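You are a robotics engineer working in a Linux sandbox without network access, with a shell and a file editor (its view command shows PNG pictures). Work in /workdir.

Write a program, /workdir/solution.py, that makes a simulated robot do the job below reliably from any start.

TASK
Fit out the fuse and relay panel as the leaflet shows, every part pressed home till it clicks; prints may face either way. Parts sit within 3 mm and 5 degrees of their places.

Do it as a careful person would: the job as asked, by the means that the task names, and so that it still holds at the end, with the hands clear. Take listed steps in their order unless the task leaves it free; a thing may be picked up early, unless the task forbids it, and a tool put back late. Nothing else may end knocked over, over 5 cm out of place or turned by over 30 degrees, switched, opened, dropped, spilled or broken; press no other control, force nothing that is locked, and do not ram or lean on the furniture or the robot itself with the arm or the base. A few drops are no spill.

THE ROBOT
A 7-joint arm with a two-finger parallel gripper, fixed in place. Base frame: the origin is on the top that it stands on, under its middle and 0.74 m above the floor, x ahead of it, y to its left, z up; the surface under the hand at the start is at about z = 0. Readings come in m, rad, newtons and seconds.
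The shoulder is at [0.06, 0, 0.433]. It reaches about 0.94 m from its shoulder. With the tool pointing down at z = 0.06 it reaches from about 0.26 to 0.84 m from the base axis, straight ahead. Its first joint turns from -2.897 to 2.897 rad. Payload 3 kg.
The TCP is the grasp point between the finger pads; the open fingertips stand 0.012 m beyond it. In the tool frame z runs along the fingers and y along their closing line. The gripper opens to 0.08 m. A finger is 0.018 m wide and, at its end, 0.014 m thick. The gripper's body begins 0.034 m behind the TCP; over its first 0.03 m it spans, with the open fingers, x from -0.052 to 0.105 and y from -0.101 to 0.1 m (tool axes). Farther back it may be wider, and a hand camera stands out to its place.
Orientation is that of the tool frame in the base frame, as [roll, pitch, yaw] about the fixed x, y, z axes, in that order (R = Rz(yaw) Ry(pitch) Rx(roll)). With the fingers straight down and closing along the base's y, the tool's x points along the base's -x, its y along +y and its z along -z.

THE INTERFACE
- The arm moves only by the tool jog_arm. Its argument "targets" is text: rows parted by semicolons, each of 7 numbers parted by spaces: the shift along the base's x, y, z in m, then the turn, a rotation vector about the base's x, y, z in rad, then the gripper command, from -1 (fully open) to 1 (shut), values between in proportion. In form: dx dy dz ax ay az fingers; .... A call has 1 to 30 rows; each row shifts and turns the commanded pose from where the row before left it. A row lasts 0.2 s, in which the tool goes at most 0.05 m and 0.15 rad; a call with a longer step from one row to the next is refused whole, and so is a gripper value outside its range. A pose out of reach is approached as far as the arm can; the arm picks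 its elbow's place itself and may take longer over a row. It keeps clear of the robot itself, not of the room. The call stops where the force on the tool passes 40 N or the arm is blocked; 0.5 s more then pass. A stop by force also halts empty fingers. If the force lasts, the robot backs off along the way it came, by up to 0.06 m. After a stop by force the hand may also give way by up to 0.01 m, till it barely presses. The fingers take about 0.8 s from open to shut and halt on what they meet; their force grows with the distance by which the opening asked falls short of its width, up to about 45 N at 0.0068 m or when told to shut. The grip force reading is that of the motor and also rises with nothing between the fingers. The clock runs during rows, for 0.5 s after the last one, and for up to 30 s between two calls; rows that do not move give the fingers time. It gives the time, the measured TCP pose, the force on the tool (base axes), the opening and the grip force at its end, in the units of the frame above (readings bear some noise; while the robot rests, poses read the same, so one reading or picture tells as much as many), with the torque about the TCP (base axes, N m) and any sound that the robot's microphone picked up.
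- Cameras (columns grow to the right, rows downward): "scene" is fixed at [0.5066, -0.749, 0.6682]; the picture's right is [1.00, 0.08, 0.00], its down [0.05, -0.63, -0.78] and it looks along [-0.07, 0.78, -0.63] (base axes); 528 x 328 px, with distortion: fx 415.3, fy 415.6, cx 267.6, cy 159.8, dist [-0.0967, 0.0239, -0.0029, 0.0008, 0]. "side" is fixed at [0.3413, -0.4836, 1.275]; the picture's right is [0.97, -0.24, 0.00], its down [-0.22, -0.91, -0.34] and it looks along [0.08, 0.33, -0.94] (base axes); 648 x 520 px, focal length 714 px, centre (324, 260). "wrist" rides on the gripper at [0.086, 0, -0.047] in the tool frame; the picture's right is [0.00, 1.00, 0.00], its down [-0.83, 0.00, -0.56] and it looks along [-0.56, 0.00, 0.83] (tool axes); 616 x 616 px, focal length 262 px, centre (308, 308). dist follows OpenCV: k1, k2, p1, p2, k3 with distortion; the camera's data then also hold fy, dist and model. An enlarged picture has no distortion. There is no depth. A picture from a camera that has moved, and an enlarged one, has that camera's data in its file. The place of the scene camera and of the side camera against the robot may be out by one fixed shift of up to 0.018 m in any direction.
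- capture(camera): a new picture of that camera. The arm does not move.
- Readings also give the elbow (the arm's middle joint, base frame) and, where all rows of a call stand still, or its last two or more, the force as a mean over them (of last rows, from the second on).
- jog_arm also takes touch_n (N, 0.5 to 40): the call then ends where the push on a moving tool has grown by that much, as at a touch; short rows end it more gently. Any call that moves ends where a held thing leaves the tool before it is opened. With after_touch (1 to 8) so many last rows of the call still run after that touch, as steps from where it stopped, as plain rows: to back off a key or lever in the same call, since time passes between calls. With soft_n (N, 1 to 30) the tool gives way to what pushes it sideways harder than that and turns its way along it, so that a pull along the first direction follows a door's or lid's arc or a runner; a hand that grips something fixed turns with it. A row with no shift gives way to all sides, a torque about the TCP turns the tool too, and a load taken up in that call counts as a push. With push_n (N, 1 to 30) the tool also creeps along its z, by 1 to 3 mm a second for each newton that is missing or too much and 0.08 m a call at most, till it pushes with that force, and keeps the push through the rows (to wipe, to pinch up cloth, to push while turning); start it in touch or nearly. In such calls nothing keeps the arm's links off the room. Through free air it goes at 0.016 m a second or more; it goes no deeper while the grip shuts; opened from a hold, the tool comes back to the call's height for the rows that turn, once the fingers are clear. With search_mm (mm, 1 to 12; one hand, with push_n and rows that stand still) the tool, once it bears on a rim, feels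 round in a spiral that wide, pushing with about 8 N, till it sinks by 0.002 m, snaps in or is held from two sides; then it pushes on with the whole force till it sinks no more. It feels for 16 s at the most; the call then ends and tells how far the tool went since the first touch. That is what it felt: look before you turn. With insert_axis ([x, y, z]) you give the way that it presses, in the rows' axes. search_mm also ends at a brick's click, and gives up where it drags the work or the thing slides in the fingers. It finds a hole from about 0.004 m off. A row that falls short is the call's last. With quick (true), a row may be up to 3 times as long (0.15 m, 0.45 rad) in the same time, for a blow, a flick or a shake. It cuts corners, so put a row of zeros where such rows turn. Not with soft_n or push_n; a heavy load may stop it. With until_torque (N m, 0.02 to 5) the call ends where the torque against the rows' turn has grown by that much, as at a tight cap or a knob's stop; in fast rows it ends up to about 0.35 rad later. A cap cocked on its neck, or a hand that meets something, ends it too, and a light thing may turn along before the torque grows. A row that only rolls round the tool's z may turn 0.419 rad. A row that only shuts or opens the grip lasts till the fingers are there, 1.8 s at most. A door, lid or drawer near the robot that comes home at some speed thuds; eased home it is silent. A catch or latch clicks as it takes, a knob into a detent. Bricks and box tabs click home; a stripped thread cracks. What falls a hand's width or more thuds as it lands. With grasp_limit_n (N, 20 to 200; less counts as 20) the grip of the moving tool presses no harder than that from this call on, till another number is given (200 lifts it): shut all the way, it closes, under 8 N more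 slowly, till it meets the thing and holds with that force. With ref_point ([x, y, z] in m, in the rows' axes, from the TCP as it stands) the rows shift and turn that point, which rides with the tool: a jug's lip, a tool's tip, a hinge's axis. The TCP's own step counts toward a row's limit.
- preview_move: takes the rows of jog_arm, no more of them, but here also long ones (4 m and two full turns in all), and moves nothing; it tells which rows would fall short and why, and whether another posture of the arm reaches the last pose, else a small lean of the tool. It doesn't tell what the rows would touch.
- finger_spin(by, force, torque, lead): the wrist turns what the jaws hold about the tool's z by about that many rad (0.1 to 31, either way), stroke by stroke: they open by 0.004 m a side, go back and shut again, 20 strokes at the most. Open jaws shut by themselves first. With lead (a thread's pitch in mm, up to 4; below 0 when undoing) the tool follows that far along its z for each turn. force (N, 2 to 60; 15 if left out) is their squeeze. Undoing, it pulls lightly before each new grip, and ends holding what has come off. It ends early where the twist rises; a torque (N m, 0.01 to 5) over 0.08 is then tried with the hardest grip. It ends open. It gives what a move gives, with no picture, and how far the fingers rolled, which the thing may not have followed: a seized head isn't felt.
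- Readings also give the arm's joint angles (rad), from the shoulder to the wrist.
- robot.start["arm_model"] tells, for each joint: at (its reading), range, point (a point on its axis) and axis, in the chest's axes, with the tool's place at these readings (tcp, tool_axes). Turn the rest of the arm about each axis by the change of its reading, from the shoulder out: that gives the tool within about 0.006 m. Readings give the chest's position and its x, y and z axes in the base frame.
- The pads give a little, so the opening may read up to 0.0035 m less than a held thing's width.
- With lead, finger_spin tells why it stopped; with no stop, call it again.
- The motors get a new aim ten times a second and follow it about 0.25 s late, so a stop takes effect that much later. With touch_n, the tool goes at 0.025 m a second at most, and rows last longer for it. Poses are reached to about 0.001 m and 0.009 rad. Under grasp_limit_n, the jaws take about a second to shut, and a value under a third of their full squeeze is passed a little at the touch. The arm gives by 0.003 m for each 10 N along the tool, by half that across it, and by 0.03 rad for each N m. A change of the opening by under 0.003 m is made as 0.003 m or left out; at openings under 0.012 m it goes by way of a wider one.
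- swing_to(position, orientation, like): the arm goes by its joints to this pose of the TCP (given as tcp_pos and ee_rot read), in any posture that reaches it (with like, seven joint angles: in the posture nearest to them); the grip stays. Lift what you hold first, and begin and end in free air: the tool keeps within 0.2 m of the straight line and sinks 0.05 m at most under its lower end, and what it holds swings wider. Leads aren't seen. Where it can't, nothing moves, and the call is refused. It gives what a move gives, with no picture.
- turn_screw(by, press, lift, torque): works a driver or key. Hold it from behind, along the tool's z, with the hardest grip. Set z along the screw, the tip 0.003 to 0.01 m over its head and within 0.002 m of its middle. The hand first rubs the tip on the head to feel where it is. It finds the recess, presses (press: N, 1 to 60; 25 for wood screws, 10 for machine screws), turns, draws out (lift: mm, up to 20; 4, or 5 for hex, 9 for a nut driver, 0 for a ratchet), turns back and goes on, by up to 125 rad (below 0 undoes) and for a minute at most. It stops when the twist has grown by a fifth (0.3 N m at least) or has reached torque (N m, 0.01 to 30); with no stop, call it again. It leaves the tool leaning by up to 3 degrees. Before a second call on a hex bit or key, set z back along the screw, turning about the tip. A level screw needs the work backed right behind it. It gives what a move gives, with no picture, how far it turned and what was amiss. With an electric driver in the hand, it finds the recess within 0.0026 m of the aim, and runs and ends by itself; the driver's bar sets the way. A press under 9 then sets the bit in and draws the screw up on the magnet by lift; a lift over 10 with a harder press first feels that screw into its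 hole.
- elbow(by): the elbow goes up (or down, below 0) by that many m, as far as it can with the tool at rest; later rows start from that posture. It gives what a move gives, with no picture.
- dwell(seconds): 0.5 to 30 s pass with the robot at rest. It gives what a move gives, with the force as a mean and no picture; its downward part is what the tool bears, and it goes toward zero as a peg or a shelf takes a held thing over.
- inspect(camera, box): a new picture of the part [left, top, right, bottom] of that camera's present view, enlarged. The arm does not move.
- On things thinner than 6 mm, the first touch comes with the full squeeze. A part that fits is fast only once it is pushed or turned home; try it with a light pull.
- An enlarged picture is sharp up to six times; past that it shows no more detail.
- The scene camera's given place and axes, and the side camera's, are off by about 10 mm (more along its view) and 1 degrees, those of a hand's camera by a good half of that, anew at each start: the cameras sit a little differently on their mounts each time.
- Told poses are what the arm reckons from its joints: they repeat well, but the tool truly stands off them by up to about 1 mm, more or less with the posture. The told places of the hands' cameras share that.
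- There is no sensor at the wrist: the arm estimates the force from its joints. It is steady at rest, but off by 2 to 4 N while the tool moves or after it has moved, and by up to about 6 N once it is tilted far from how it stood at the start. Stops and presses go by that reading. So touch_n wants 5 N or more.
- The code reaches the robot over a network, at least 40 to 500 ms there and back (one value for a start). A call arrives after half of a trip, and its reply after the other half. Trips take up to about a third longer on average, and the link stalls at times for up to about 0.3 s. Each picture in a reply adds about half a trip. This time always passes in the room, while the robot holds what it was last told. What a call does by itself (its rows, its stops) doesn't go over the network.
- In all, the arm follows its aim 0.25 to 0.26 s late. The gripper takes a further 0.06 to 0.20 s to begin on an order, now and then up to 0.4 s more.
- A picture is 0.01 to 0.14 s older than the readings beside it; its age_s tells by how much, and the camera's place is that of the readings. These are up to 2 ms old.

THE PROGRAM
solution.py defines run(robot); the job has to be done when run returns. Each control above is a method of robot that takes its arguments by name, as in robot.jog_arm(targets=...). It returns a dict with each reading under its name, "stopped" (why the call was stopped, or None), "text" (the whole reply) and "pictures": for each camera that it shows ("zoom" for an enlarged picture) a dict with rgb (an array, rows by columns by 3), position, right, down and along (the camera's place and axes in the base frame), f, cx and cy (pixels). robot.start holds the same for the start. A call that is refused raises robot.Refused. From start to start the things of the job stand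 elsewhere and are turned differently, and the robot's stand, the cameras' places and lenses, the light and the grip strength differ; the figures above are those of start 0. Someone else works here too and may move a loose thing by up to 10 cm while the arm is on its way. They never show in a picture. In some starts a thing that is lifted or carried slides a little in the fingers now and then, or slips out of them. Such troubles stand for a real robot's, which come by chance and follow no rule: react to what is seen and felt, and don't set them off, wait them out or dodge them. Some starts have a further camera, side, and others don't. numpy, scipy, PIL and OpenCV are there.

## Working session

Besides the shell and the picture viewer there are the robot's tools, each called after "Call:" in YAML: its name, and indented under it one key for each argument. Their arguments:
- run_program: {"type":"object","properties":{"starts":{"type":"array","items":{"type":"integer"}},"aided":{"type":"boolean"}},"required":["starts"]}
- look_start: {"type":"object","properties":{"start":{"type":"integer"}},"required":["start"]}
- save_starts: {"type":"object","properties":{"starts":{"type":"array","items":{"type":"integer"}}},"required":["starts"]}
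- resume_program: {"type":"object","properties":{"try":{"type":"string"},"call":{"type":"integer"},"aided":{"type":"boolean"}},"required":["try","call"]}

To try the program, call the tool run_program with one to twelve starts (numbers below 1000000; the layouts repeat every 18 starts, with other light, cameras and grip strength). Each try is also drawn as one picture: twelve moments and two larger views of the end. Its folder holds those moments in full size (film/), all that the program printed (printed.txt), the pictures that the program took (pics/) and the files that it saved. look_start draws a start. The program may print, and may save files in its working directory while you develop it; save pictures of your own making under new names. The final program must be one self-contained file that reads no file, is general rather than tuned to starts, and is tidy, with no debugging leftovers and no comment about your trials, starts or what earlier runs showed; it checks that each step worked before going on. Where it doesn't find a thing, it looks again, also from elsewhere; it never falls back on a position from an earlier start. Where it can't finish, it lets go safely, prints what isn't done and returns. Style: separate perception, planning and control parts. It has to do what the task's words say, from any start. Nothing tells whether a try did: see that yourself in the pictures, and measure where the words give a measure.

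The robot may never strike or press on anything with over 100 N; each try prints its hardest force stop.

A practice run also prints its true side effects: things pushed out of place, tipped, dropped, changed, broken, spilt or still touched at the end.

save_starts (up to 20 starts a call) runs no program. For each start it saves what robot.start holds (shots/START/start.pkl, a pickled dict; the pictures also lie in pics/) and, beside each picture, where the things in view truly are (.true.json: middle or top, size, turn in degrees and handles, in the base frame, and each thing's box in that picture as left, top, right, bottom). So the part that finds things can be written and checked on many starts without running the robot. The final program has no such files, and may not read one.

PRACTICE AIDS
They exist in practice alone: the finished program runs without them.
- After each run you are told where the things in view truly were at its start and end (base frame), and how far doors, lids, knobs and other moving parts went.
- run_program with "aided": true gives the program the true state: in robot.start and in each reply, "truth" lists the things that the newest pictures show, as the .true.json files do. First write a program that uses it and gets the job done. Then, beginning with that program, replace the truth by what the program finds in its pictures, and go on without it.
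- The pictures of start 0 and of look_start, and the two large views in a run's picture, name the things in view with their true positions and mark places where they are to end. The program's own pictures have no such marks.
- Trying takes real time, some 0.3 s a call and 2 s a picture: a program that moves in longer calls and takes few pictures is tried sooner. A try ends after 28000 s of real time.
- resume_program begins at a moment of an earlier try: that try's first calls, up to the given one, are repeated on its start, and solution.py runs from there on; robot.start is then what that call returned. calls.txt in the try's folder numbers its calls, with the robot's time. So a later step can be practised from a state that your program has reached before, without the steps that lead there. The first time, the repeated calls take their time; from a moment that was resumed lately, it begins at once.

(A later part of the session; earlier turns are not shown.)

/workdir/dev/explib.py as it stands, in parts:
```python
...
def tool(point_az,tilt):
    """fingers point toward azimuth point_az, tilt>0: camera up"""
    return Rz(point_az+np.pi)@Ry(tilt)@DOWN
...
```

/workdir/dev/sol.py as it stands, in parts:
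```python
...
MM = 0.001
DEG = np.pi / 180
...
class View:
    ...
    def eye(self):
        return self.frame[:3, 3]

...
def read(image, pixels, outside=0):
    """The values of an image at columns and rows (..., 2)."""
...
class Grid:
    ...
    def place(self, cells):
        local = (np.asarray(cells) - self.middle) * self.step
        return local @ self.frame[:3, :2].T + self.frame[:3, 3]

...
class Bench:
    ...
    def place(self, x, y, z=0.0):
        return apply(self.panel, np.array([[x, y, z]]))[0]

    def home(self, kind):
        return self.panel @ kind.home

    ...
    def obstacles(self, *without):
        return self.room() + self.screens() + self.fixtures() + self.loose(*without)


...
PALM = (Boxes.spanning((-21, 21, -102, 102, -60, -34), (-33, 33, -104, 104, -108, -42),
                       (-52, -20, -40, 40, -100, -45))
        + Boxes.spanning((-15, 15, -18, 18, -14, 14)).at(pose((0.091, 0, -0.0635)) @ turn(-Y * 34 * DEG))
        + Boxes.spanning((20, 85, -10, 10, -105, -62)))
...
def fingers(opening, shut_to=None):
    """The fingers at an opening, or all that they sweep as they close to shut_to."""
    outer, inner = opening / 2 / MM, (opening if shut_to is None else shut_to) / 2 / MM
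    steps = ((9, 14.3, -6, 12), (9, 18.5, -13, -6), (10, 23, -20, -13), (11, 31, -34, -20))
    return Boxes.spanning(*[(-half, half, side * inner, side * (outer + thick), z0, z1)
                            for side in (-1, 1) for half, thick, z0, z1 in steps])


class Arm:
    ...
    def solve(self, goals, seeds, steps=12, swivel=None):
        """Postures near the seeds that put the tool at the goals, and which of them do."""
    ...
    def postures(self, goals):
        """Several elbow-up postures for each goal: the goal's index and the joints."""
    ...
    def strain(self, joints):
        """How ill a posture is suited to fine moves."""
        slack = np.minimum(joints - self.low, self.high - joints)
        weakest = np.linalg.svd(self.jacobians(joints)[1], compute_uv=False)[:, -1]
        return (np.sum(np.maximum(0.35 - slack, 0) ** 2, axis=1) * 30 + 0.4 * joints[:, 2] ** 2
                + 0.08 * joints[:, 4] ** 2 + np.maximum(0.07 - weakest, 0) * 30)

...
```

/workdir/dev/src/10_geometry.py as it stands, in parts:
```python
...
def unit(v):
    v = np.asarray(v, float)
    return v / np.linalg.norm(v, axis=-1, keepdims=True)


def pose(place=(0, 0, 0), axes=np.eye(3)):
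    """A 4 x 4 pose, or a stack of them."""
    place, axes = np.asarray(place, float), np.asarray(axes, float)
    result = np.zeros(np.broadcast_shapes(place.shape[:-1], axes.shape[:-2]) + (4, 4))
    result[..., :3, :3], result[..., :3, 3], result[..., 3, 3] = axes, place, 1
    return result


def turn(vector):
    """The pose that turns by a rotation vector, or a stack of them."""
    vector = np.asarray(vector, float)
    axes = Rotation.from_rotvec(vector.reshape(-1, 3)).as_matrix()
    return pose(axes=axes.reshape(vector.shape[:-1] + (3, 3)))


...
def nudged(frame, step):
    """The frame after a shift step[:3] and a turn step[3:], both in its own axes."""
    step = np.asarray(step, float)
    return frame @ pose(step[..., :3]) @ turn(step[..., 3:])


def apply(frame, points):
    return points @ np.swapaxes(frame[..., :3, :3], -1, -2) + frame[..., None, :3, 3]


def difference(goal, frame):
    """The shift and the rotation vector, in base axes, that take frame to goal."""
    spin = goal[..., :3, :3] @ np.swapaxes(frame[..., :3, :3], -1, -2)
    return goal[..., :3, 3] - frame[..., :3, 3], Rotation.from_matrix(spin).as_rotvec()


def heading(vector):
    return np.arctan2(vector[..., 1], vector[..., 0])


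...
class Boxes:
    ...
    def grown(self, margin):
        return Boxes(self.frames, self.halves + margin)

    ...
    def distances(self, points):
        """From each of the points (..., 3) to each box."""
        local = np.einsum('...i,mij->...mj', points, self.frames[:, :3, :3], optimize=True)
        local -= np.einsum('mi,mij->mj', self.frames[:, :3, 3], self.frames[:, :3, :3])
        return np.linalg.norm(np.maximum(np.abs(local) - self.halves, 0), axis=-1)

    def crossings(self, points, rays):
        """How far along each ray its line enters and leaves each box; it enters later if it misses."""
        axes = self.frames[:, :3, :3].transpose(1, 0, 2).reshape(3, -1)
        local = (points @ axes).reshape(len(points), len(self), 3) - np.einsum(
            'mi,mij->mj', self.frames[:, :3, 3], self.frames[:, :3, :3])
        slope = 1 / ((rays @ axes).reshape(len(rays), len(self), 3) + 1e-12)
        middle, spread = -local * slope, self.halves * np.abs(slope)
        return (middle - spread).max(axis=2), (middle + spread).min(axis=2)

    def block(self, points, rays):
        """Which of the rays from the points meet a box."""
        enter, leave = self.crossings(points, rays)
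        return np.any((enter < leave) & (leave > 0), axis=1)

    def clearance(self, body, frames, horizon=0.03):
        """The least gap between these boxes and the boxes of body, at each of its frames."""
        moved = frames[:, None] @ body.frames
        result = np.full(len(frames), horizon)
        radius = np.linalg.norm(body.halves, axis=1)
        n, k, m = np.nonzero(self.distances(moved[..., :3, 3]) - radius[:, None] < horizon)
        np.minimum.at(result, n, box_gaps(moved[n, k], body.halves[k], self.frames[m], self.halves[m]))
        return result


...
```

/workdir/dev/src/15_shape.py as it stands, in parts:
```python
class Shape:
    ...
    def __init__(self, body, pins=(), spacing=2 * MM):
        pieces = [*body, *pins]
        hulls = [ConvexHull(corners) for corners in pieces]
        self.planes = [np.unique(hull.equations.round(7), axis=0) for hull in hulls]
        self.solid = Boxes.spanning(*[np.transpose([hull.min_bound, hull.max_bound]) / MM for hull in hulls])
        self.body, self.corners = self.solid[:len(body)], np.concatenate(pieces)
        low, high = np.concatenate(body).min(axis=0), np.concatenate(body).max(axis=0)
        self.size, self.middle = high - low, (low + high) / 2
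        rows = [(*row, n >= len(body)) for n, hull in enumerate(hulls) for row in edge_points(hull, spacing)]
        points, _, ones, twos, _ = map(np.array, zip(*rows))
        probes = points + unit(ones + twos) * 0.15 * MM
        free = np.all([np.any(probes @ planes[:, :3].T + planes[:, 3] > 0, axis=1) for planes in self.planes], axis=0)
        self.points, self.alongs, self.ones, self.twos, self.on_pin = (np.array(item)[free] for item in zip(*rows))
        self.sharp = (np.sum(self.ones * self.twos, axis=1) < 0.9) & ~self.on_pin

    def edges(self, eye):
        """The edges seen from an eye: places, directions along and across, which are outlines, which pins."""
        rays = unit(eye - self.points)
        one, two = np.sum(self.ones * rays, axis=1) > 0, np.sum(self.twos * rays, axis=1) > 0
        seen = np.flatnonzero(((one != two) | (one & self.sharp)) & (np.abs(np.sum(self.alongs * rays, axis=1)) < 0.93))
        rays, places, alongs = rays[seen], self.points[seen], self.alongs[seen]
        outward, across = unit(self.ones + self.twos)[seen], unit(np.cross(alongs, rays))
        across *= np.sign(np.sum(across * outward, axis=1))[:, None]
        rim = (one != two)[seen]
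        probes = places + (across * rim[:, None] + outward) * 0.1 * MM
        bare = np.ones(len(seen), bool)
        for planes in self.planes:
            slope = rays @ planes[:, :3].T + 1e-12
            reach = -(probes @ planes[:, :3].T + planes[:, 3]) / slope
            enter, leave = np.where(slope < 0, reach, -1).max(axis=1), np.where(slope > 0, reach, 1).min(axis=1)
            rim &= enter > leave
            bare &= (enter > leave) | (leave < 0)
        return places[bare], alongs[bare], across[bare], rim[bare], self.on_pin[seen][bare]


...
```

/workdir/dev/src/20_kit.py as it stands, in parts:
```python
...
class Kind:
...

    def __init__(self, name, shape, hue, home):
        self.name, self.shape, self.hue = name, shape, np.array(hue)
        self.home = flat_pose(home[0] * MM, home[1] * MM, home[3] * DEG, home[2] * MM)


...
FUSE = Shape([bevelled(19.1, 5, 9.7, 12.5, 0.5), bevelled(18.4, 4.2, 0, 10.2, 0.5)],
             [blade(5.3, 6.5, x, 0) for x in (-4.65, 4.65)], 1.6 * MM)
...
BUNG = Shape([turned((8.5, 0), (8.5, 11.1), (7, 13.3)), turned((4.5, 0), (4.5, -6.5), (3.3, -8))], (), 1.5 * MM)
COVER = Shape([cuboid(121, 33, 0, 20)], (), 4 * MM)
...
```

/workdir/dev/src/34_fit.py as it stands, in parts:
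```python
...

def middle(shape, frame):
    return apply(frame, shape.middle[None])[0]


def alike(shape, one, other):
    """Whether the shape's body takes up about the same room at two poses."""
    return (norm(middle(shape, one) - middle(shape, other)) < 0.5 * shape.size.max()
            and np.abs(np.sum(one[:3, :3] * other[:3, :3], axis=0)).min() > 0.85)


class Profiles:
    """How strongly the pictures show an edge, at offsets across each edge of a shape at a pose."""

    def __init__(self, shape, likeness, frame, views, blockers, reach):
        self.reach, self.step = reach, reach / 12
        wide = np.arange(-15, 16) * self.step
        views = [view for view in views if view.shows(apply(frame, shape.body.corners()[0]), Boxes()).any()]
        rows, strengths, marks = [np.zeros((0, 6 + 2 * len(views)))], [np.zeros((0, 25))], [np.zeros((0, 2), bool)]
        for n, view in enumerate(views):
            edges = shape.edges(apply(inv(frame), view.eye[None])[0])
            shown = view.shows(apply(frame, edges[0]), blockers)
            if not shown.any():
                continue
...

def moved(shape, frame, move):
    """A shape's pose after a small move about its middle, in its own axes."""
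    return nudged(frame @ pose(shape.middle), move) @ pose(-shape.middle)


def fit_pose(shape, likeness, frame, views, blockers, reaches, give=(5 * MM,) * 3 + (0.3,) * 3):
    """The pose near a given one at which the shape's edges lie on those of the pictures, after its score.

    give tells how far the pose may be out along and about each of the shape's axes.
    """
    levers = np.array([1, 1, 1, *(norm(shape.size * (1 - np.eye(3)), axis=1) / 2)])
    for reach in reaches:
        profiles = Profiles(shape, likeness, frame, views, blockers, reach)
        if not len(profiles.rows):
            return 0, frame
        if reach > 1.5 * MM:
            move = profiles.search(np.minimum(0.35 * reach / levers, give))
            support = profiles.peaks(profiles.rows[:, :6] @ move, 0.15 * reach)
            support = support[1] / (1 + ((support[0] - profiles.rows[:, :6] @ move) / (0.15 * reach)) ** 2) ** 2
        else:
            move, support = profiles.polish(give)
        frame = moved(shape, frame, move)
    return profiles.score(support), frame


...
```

View /tmp/m.png

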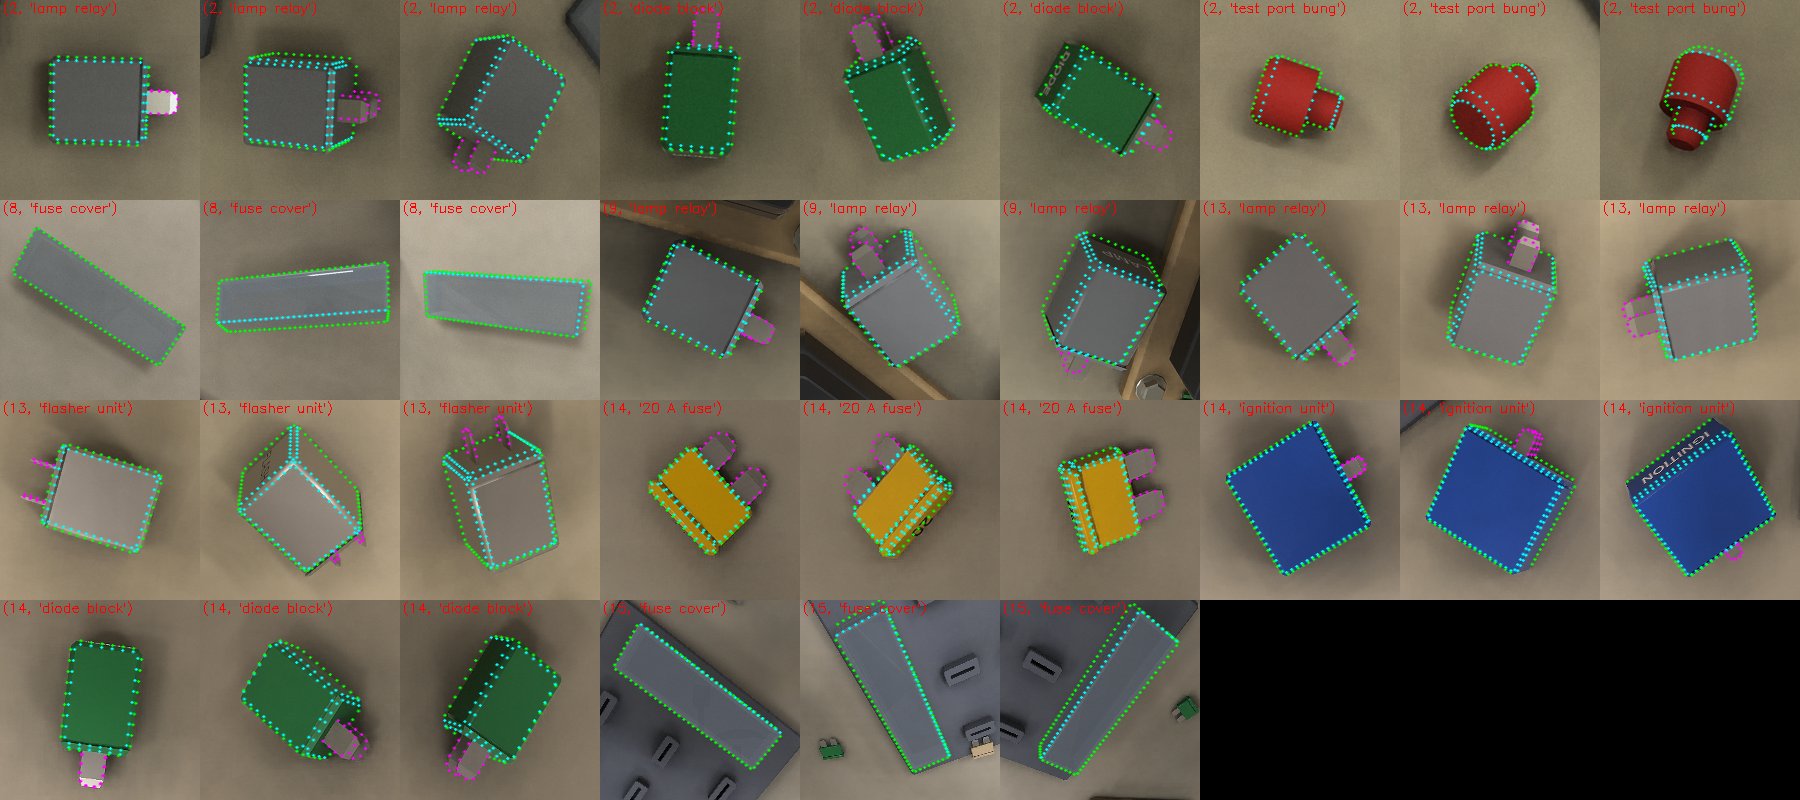

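```bash
cd /workdir/dev; python3 - <<'EOF'
p='src/10_geometry.py'; s=open(p).read()
s=s.replace('''def heading(vector):''','''def swing_between(start, end):
    """The rotation vector of the shortest turn from one direction to another."""
    across = np.cross(unit(start), unit(end))
    return across / max(norm(across), 1e-9) * np.arctan2(norm(across), unit(start) @ unit(end))


def heading(vector):''')
s=s.replace('''        moved = frames[:, None] @ body.frames
        result = np.full(len(frames), horizon)
''','''        if len(frames) > 300:
            return np.concatenate([self.clearance(body, some, horizon) for some in np.array_split(frames, 2)])
        moved = frames[:, None] @ body.frames
        result = np.full(len(frames), horizon)
''')
s=s.replace('''    def crossings(''','''    def near(self, place, reach):
        return self[self.distances(place) < reach]

    def crossings(''')
open(p,'w').write(s)
p='src/34_fit.py'; s=open(p).read()
a=s.index('def middle('); b=s.index('def alike(')
s=s[:a]+s[b:]
a=s.index('def moved('); b=s.index('def fit_pose(')
s=s[:a]+s[b:]
open(p,'w').write(s)
p='src/20_kit.py'; s=open(p).read()
s=s.replace('''    def __init__(self, name, shape, hue, home):
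        self.name, self.shape, self.hue = name, shape, np.array(hue)
''','''    def __init__(self, name, shape, hue, home, proud):
        self.name, self.shape, self.hue, self.proud = name, shape, np.array(hue), proud * MM
''')
import re
for key,val in (('FUSE',3.6),('COVER',3),('RELAY',6),("block(",6),('BUNG',4)):
    s=re.sub(r"(    Kind\('[^']*', %s.*\))\)([,\]])\n"%re.escape(key),lambda m:f"{m.group(1)}, {val}){m.group(2)}\n",s)
s+='''

def middle(shape, frame):
    return frame[..., :3, :3] @ shape.middle + frame[..., :3, 3]


def moved(shape, frame, move):
    """A shape's pose after a move about its middle, in its own axes."""
    return nudged(frame @ pose(shape.middle), move) @ pose(-shape.middle)


def laid(shape, frame, floor):
    """The pose nearest to a given one at which a shape rests on a level floor."""
    up = frame[2, :3]
    face = np.sign(up) * (np.arange(3) == np.abs(up).argmax())
    if shape is BUNG and not face[2]:
        face = up * [1, 1, 0]
    if shape is FUSE and face[1]:
        face = face + 0.042 * Z
    frame = moved(shape, frame, [0, 0, 0, *swing_between(face, up)])
    return pose(Z * (floor - apply(frame, shape.corners)[:, 2].min())) @ frame
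'''
open(p,'w').write(s)
EOF
grep -n "Kind('" src/20_kit.py
cat > src/60_holds.py <<'EOF'
# ======================================================================================
# Planning: how to take a part and where to put it
# ======================================================================================

PAD = np.array([(x, 0, z) for x in np.arange(-8.4, 9, 1.2) for z in np.arange(-5.4, 12, 1.2)]) * MM
PAD_CELL = (1.2 * MM) ** 2
MARGIN = 0.6 * MM
LET_GO = 4 * MM
HOVER = 0.11


def hand_at_work(opening, width):
    return PALM.grown(3 * MM) + fingers(opening, width)


def grasps(shape, frame, closing, lean, step):
    """Tool poses in a part's frame that close along one of its axes, and the cost of each.

    The tool comes from above and leans so that its camera rises.
    """
    down = unit(-frame[2, :3] * (1 - np.abs(closing)))
    ahead = np.cross(closing, down)
    axes = np.transpose([ahead * np.cos(lean) - down * np.sin(lean), closing, down * np.cos(lean) + ahead * np.sin(lean)])
    corners = shape.body.corners().reshape(-1, 3) - shape.middle
    half, bottom = (corners @ ahead).max(), (corners @ down).max()
    offsets = np.arange(-1, 1, step / (min(half, 25 * MM) + 15 * MM)) * (min(half, 25 * MM) + 15 * MM)
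    heights = np.array([0.8, 1.6, 3, 4.5, 6, 9, 13, 19, 27]) * MM
    depths = bottom - heights[heights < 2 * bottom] - 9 * MM * abs(np.sin(lean)) - 12 * MM * np.cos(lean)
    places = (offsets[:, None, None] * ahead + depths[:, None] * down).reshape(-1, 3) + shape.middle
    if closing[2]:
        places[:, 2] = (shape.corners[:, 2].min() + shape.corners[:, 2].max()) / 2
    pads = places[:, None] + PAD @ axes.T - shape.middle
    face = shape.bearing(closing)
    bears = np.all((np.abs(pads) < face) | (closing != 0), axis=2)
    area = bears.sum(axis=1) * PAD_CELL
    lever = np.abs(np.sum(pads @ ahead * bears, axis=1)) / np.maximum(bears.sum(axis=1), 1)
    enough = area >= (0.7 * 4 * face[0] * face[1] if closing[2] else 10 * MM ** 2)
    costs = 12 * MM / np.sqrt(area + 1e-9) + 25 * lever
    return pose(places[enough], axes), costs[enough]


class Hold:
    """A grasp on a part: the tool's pose in the part's frame and where it takes it, and the part's goal."""

    def __init__(self, local, tool, width, opening, goal, cost):
        self.local, self.tool, self.width, self.opening, self.goal, self.cost = local, tool, width, opening, goal, cost
        self.take = self.leave = None


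class Approach:
    """A straight way to a pose of the tool, from a posture in free air."""

    def __init__(self, tool, hover, joints, cost):
        self.tool, self.hover, self.joints, self.cost = tool, hover, joints, cost


def approaches(arm, tools, hand, obstacles, joints_now, upright=False):
    """The best approach to each of the tool poses, or None: from above or else along the tool."""
    found = [None] * len(tools)
    index, joints = arm.postures(tools)
    for extra, backs in ((0, Z + 0 * tools[:, :3, 2]), (0.5, -tools[:, :3, 2]))[:1 if upright else 2]:
        way = pose(backs[:, None] * np.array([0, 0.1, 0.25, 0.45, 0.7, 1])[:, None] * HOVER) @ tools[:, None]
        gaps = obstacles.clearance(hand, way.reshape(-1, 4, 4)).reshape(len(tools), -1)
        free = ((gaps.min(axis=1) > 0) & (gaps[:, -1] > 0.008))[index]
        if not free.any():
            continue
        lows = joints[free]
        highs, reached = arm.solve(way[index[free], -1], lows)
        reached &= np.minimum(arm.clearance(lows, obstacles), arm.clearance(highs, obstacles)) > 0.008
        costs = (extra + 0.5 * np.maximum(arm.strain(lows), arm.strain(highs))
                 + 0.1 * norm(highs - joints_now, axis=1) + 0.5 * np.maximum(np.abs(highs - lows).max(axis=1) - 0.5, 0))
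        for n, high, cost in zip(index[free][reached], highs[reached], costs[reached]):
            if found[n] is None or cost < found[n].cost:
                found[n] = Approach(tools[n], way[n, -1], high, cost)
    return found


class Planner:
    """Finds holds that the hand and the arm have room for, both where a part lies and at its goal."""

    def __init__(self, arm, bench):
        self.arm, self.bench = arm, bench

    def holds(self, kind, frame, closing, leans, goals, here, there, step, as_if=None):
        """The best hold for each lean and goal; as_if is the pose that the part takes as the fingers close."""
        shape, as_if = kind.shape, frame if as_if is None else as_if
        corners = apply(frame, shape.corners) @ as_if[:3, :3] @ closing
        width, found = np.ptp(corners), []
        here = here.near(frame[:3, 3], 0.2)
        for lean in leans:
            local, costs = grasps(shape, as_if, closing, lean, step)
            if not len(local):
                continue
            gaps = [here.clearance(hand_at_work(width + play, width), as_if @ local, 0.005) for play in (7 * MM, 4 * MM)]
            costs = costs + 0.4 * (gaps[0] < MARGIN)
            costs[(gaps[1] < MARGIN) | (shape.solid.clearance(PALM, local) < 3 * MM)] = np.inf
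            for goal in goals:
                if not np.isfinite(costs.min()) or goal[2, :3] @ local[0, :3, 2] > -np.cos(56 * DEG):
                    continue
                room = there.near(goal[:3, 3], 0.2).clearance(hand_at_work(width + LET_GO, width), goal @ local, 0.005)
                total = np.where(room < MARGIN, np.inf, costs)
                n = total.argmin()
                if np.isfinite(total[n]):
                    opening = width + (7 * MM if gaps[0][n] >= MARGIN else 4 * MM)
                    found.append(Hold(local[n], as_if @ local[n], width, opening, goal, total[n]))
        return found

    def reachable(self, holds, here, joints):
        """Those of the holds that the arm can take, cheapest first."""
        for opening in {hold.opening for hold in holds}:
            some = [hold for hold in holds if hold.opening == opening]
            tools = np.array([hold.tool for hold in some])
            for hold, take in zip(some, approaches(self.arm, tools, hand_at_work(opening, opening), here, joints)):
                hold.take = take
        return sorted((hold for hold in holds if hold.take), key=lambda hold: hold.cost + hold.take.cost)

    def fitting_holds(self, kind, frame, here):
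        """Holds in which a part can be turned upright and started in its place."""
        shape, start = kind.shape, pose(Z * kind.proud) @ self.bench.home(kind)
        goals = [start @ turn(Z * yaw) for yaw in np.linspace(0, 2 * np.pi, 12 if shape is BUNG else 2, endpoint=False)]
        there = self.bench.obstacles(kind)
        if shape is COVER:
            leans = np.array([-15, 0, 15, 30, 45]) * DEG
            holds = [hold for closing in (Y, -Y) for hold in self.holds(kind, frame, closing, leans, goals, here, there, 5 * MM)]
            for hold in holds:
                hold.cost += 1.5 * np.arccos(-hold.local[2, 2])
            return holds
        if np.abs(frame[2, :3] - np.round(frame[2, :3])).max() > 0.15 or abs(frame[2, 2]) > 0.5:
            return []
        closing = np.cross(Z, np.round(frame[2, :3]))
        return self.holds(kind, frame, closing, np.array([44, 47, 50, 52]) * DEG, goals, here, there, 1.0 * MM)

    def fit(self, kind, frame, joints):
        """The best hold that takes a part from a pose to its place; or None."""
        here = self.bench.obstacles(kind)
        holds = self.reachable(self.fitting_holds(kind, frame, here), here, joints)
        for hold in holds[:16]:
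            hand = hand_at_work(hold.width, hold.width)
            hold.leave, = approaches(self.arm, (hold.goal @ hold.local)[None], hand, here, hold.take.joints, True)
        return min((hold for hold in holds if hold.leave), default=None,
                   key=lambda hold: hold.cost + hold.take.cost + hold.leave.cost)

    def moving_holds(self, kind, frame, here, skews):
        """Holds in which a part can be laid flat on a bare table."""
        shape, table = kind.shape, self.bench.room()[:1]
        found = []
        for axis, skew in itertools.product(np.eye(3), skews):
            along = frame[:3, :3] @ axis
            if abs(along[2]) > 0.75 or np.ptp(shape.corners @ axis) > 0.07:
                continue
            slopes = {np.clip(np.arcsin(along[2]), -limit, limit) for limit in (25 * DEG, 10 * DEG)}
            for slope, side in itertools.product(slopes, (1, -1)):
                wanted = turn(Z * (heading(along) + skew))[:3, :3] @ [np.cos(slope), 0, np.sin(slope)]
                twist = swing_between(axis, wanted @ frame[:3, :3])
                as_if = moved(shape, frame, [0, 0, 0, *twist])
                level = moved(shape, as_if, [0, 0, 0, *swing_between(axis, (wanted * [1, 1, 0]) @ as_if[:3, :3])])
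                rests_ = [laid(shape, level @ turn(axis * quarter * np.pi / 2), self.bench.panel[2, 3] + MM) for quarter in (0, 1, -1)]
                goals = [rest for rest in rests_ if lies_well(shape, rest)]
                leans = np.array([-30, -15, 0, 15, 30, 42, 52]) * DEG
                for hold in self.holds(kind, frame, side * axis, leans, goals, here, table, 2.5 * MM, as_if):
                    hold.cost += 1.5 * axis[2] + 4 * norm(twist) + 0.7 * np.arccos(-hold.tool[2, 2])
                    found.append(hold)
        return found

    def move(self, kind, joints, *without):
        """The best hold that takes a part to a free spot from which it can be fitted; or None."""
        frame, here = self.bench.parts[kind], self.bench.obstacles(kind, *without)
        for skews in ((0,), (-15 * DEG, 15 * DEG), (-30 * DEG, 30 * DEG)):
            for hold in self.reachable(self.moving_holds(kind, frame, here, skews), here, joints)[:6]:
                if self.choose_spot(kind, hold, here):
                    return hold
        return None

    def choose_spot(self, kind, hold, here):
        """Puts the goal of a hold where there is room to set the part down and to take it again."""
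        shape, bench = kind.shape, self.bench
        rest = pose(-middle(shape, hold.goal) * [1, 1, 0]) @ hold.goal
        again = min(self.fitting_holds(kind, pose(-Z * MM) @ rest, bench.room()[:1]), key=lambda other: other.cost, default=None)
        if again is None:
            return False
        places = np.array([bench.place(x, y) * [1, 1, 0] for x in np.arange(-0.3, 0.31, 0.05) for y in np.arange(-0.28, -0.1, 0.04)])
        spots = (pose(places)[:, None] @ turn(Z * np.arange(8)[:, None] * np.pi / 4) @ rest).reshape(-1, 4, 4)
        things = here[1:]
        hands = [(hand_at_work(one.opening, one.opening), spots @ one.local) for one in (hold, again)]
        room = np.min([things.clearance(shape.solid, spots) - 0.015] + [things.clearance(*hand) for hand in hands], axis=0)
        wrists = hands[1][1][:, :3, 3] - 0.2 * hands[1][1][:, :3, 2]
        costs = (8 * np.abs(norm(wrists[:, :2] - self.arm.shoulder[:2], axis=1) - 0.42)
                 + norm(spots[:, :2, 3] - hold.tool[:2, 3], axis=1)
                 + 0.3 * norm(difference(hands[0][1], hold.tool)[1], axis=1)
                 + 0.5 * norm(unit(hands[1][1][:, :2, 2]) - unit(spots[:, :2, 3]), axis=1))
        order = [n for n in np.argsort(costs) if room[n] > 0.01][:40]
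        if not order:
            return False
        downs, ups = (approaches(self.arm, tools[order], hand, here, hold.take.joints, True) for hand, tools in hands)
        options = [(costs[n] + down.cost + up.cost, n, down) for n, down, up in zip(order, downs, ups) if down and up]
        if options:
            _, n, hold.leave = min(options)
            hold.goal = spots[n]
        return bool(options)


def lies_well(shape, frame):
    """Whether a part rests on a face from which it can be fitted."""
    up = frame[2, :3]
    return up[2] > 0.9 if shape is COVER else abs(up[1]) > 0.9 if shape is FUSE else abs(up[2]) < 0.1
EOF
python3 - <<'EOF'
p='/workdir/dev/src/15_shape.py'; s=open(p).read()
s=s.replace('''    def edges(self, eye):''','''    def bearing(self, axis):
        """Half the sides of the patch about the middle that a finger bears on, as it closes along an axis."""
        if not axis[2]:
            return np.where(axis, self.size, self.flats) / 2
        return np.maximum(np.abs(self.corners[self.corners[:, 2] == self.corners[:, 2].min()]).max(axis=0), 1.2 * MM)

    def edges(self, eye):''')
s=s.replace('''        rows = [(*row''','''        self.flats = np.ptp(body[0][body[0][:, 0] > high[0] - 0.4 * MM], axis=0)
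        rows = [(*row''')
open(p,'w').write(s)
EOF
grep -n "BUNG = " src/20_kit.py
```

```text
54:    Kind('5 A fuse', FUSE, (0.08, -0.16), (-73, -23, 36.2, 90), 3.6),
55:    Kind('10 A fuse', FUSE, (1.41, -0.01), (-54, -23, 36.2, 90), 3.6),
56:    Kind('20 A fuse', FUSE, (0.2, -2.0), (-35, -23, 36.2, 90), 3.6),
57:    Kind('15 A fuse', FUSE, (-0.68, 0.84), (-16, -23, 36.2, 90), 3.6),
58:    Kind('7.5 A fuse', FUSE, (0.38, -0.35), (3, -23, 36.2, 90), 3.6),
59:    Kind('30 A fuse', FUSE, (-1.01, -0.49), (22, -23, 36.2, 90), 3.6),
60:    Kind('fuse cover', COVER, (-0.08, 0.11), (-25.5, -23, 35, 0), 3),
61:    Kind('starter relay', RELAY, (0.77, -0.97), (-72, 28, 35, 0), 6),
62:    Kind('lamp relay', RELAY, (-0.06, 0.14), (-34, 28, 35, 0), 6),
63:    Kind('flasher unit', block(26, 26, 34, (-5.8, 5.8), 1.5), (-0.02, 0.08), (6, 28, 35, 0), 6),
64:    Kind('ignition unit', block(46, 22, 42, (-4.6, 0, 4.6)), (-0.6, 0.81), (59, 28, 35, 0), 6),
65:    Kind('diode block', block(18, 13, 26, (-2.85, 2.85)), (-0.95, -0.47), (52, -20, 35, 0), 6),
66:    Kind('test port bung', BUNG, (1.2, 0.02), (79, -20, 35, 0), 4)]
49:BUNG = Shape([turned((8.5, 0), (8.5, 11.1), (7, 13.3)), turned((4.5, 0), (4.5, -6.5), (3.3, -8))], (), 1.5 * MM)
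```

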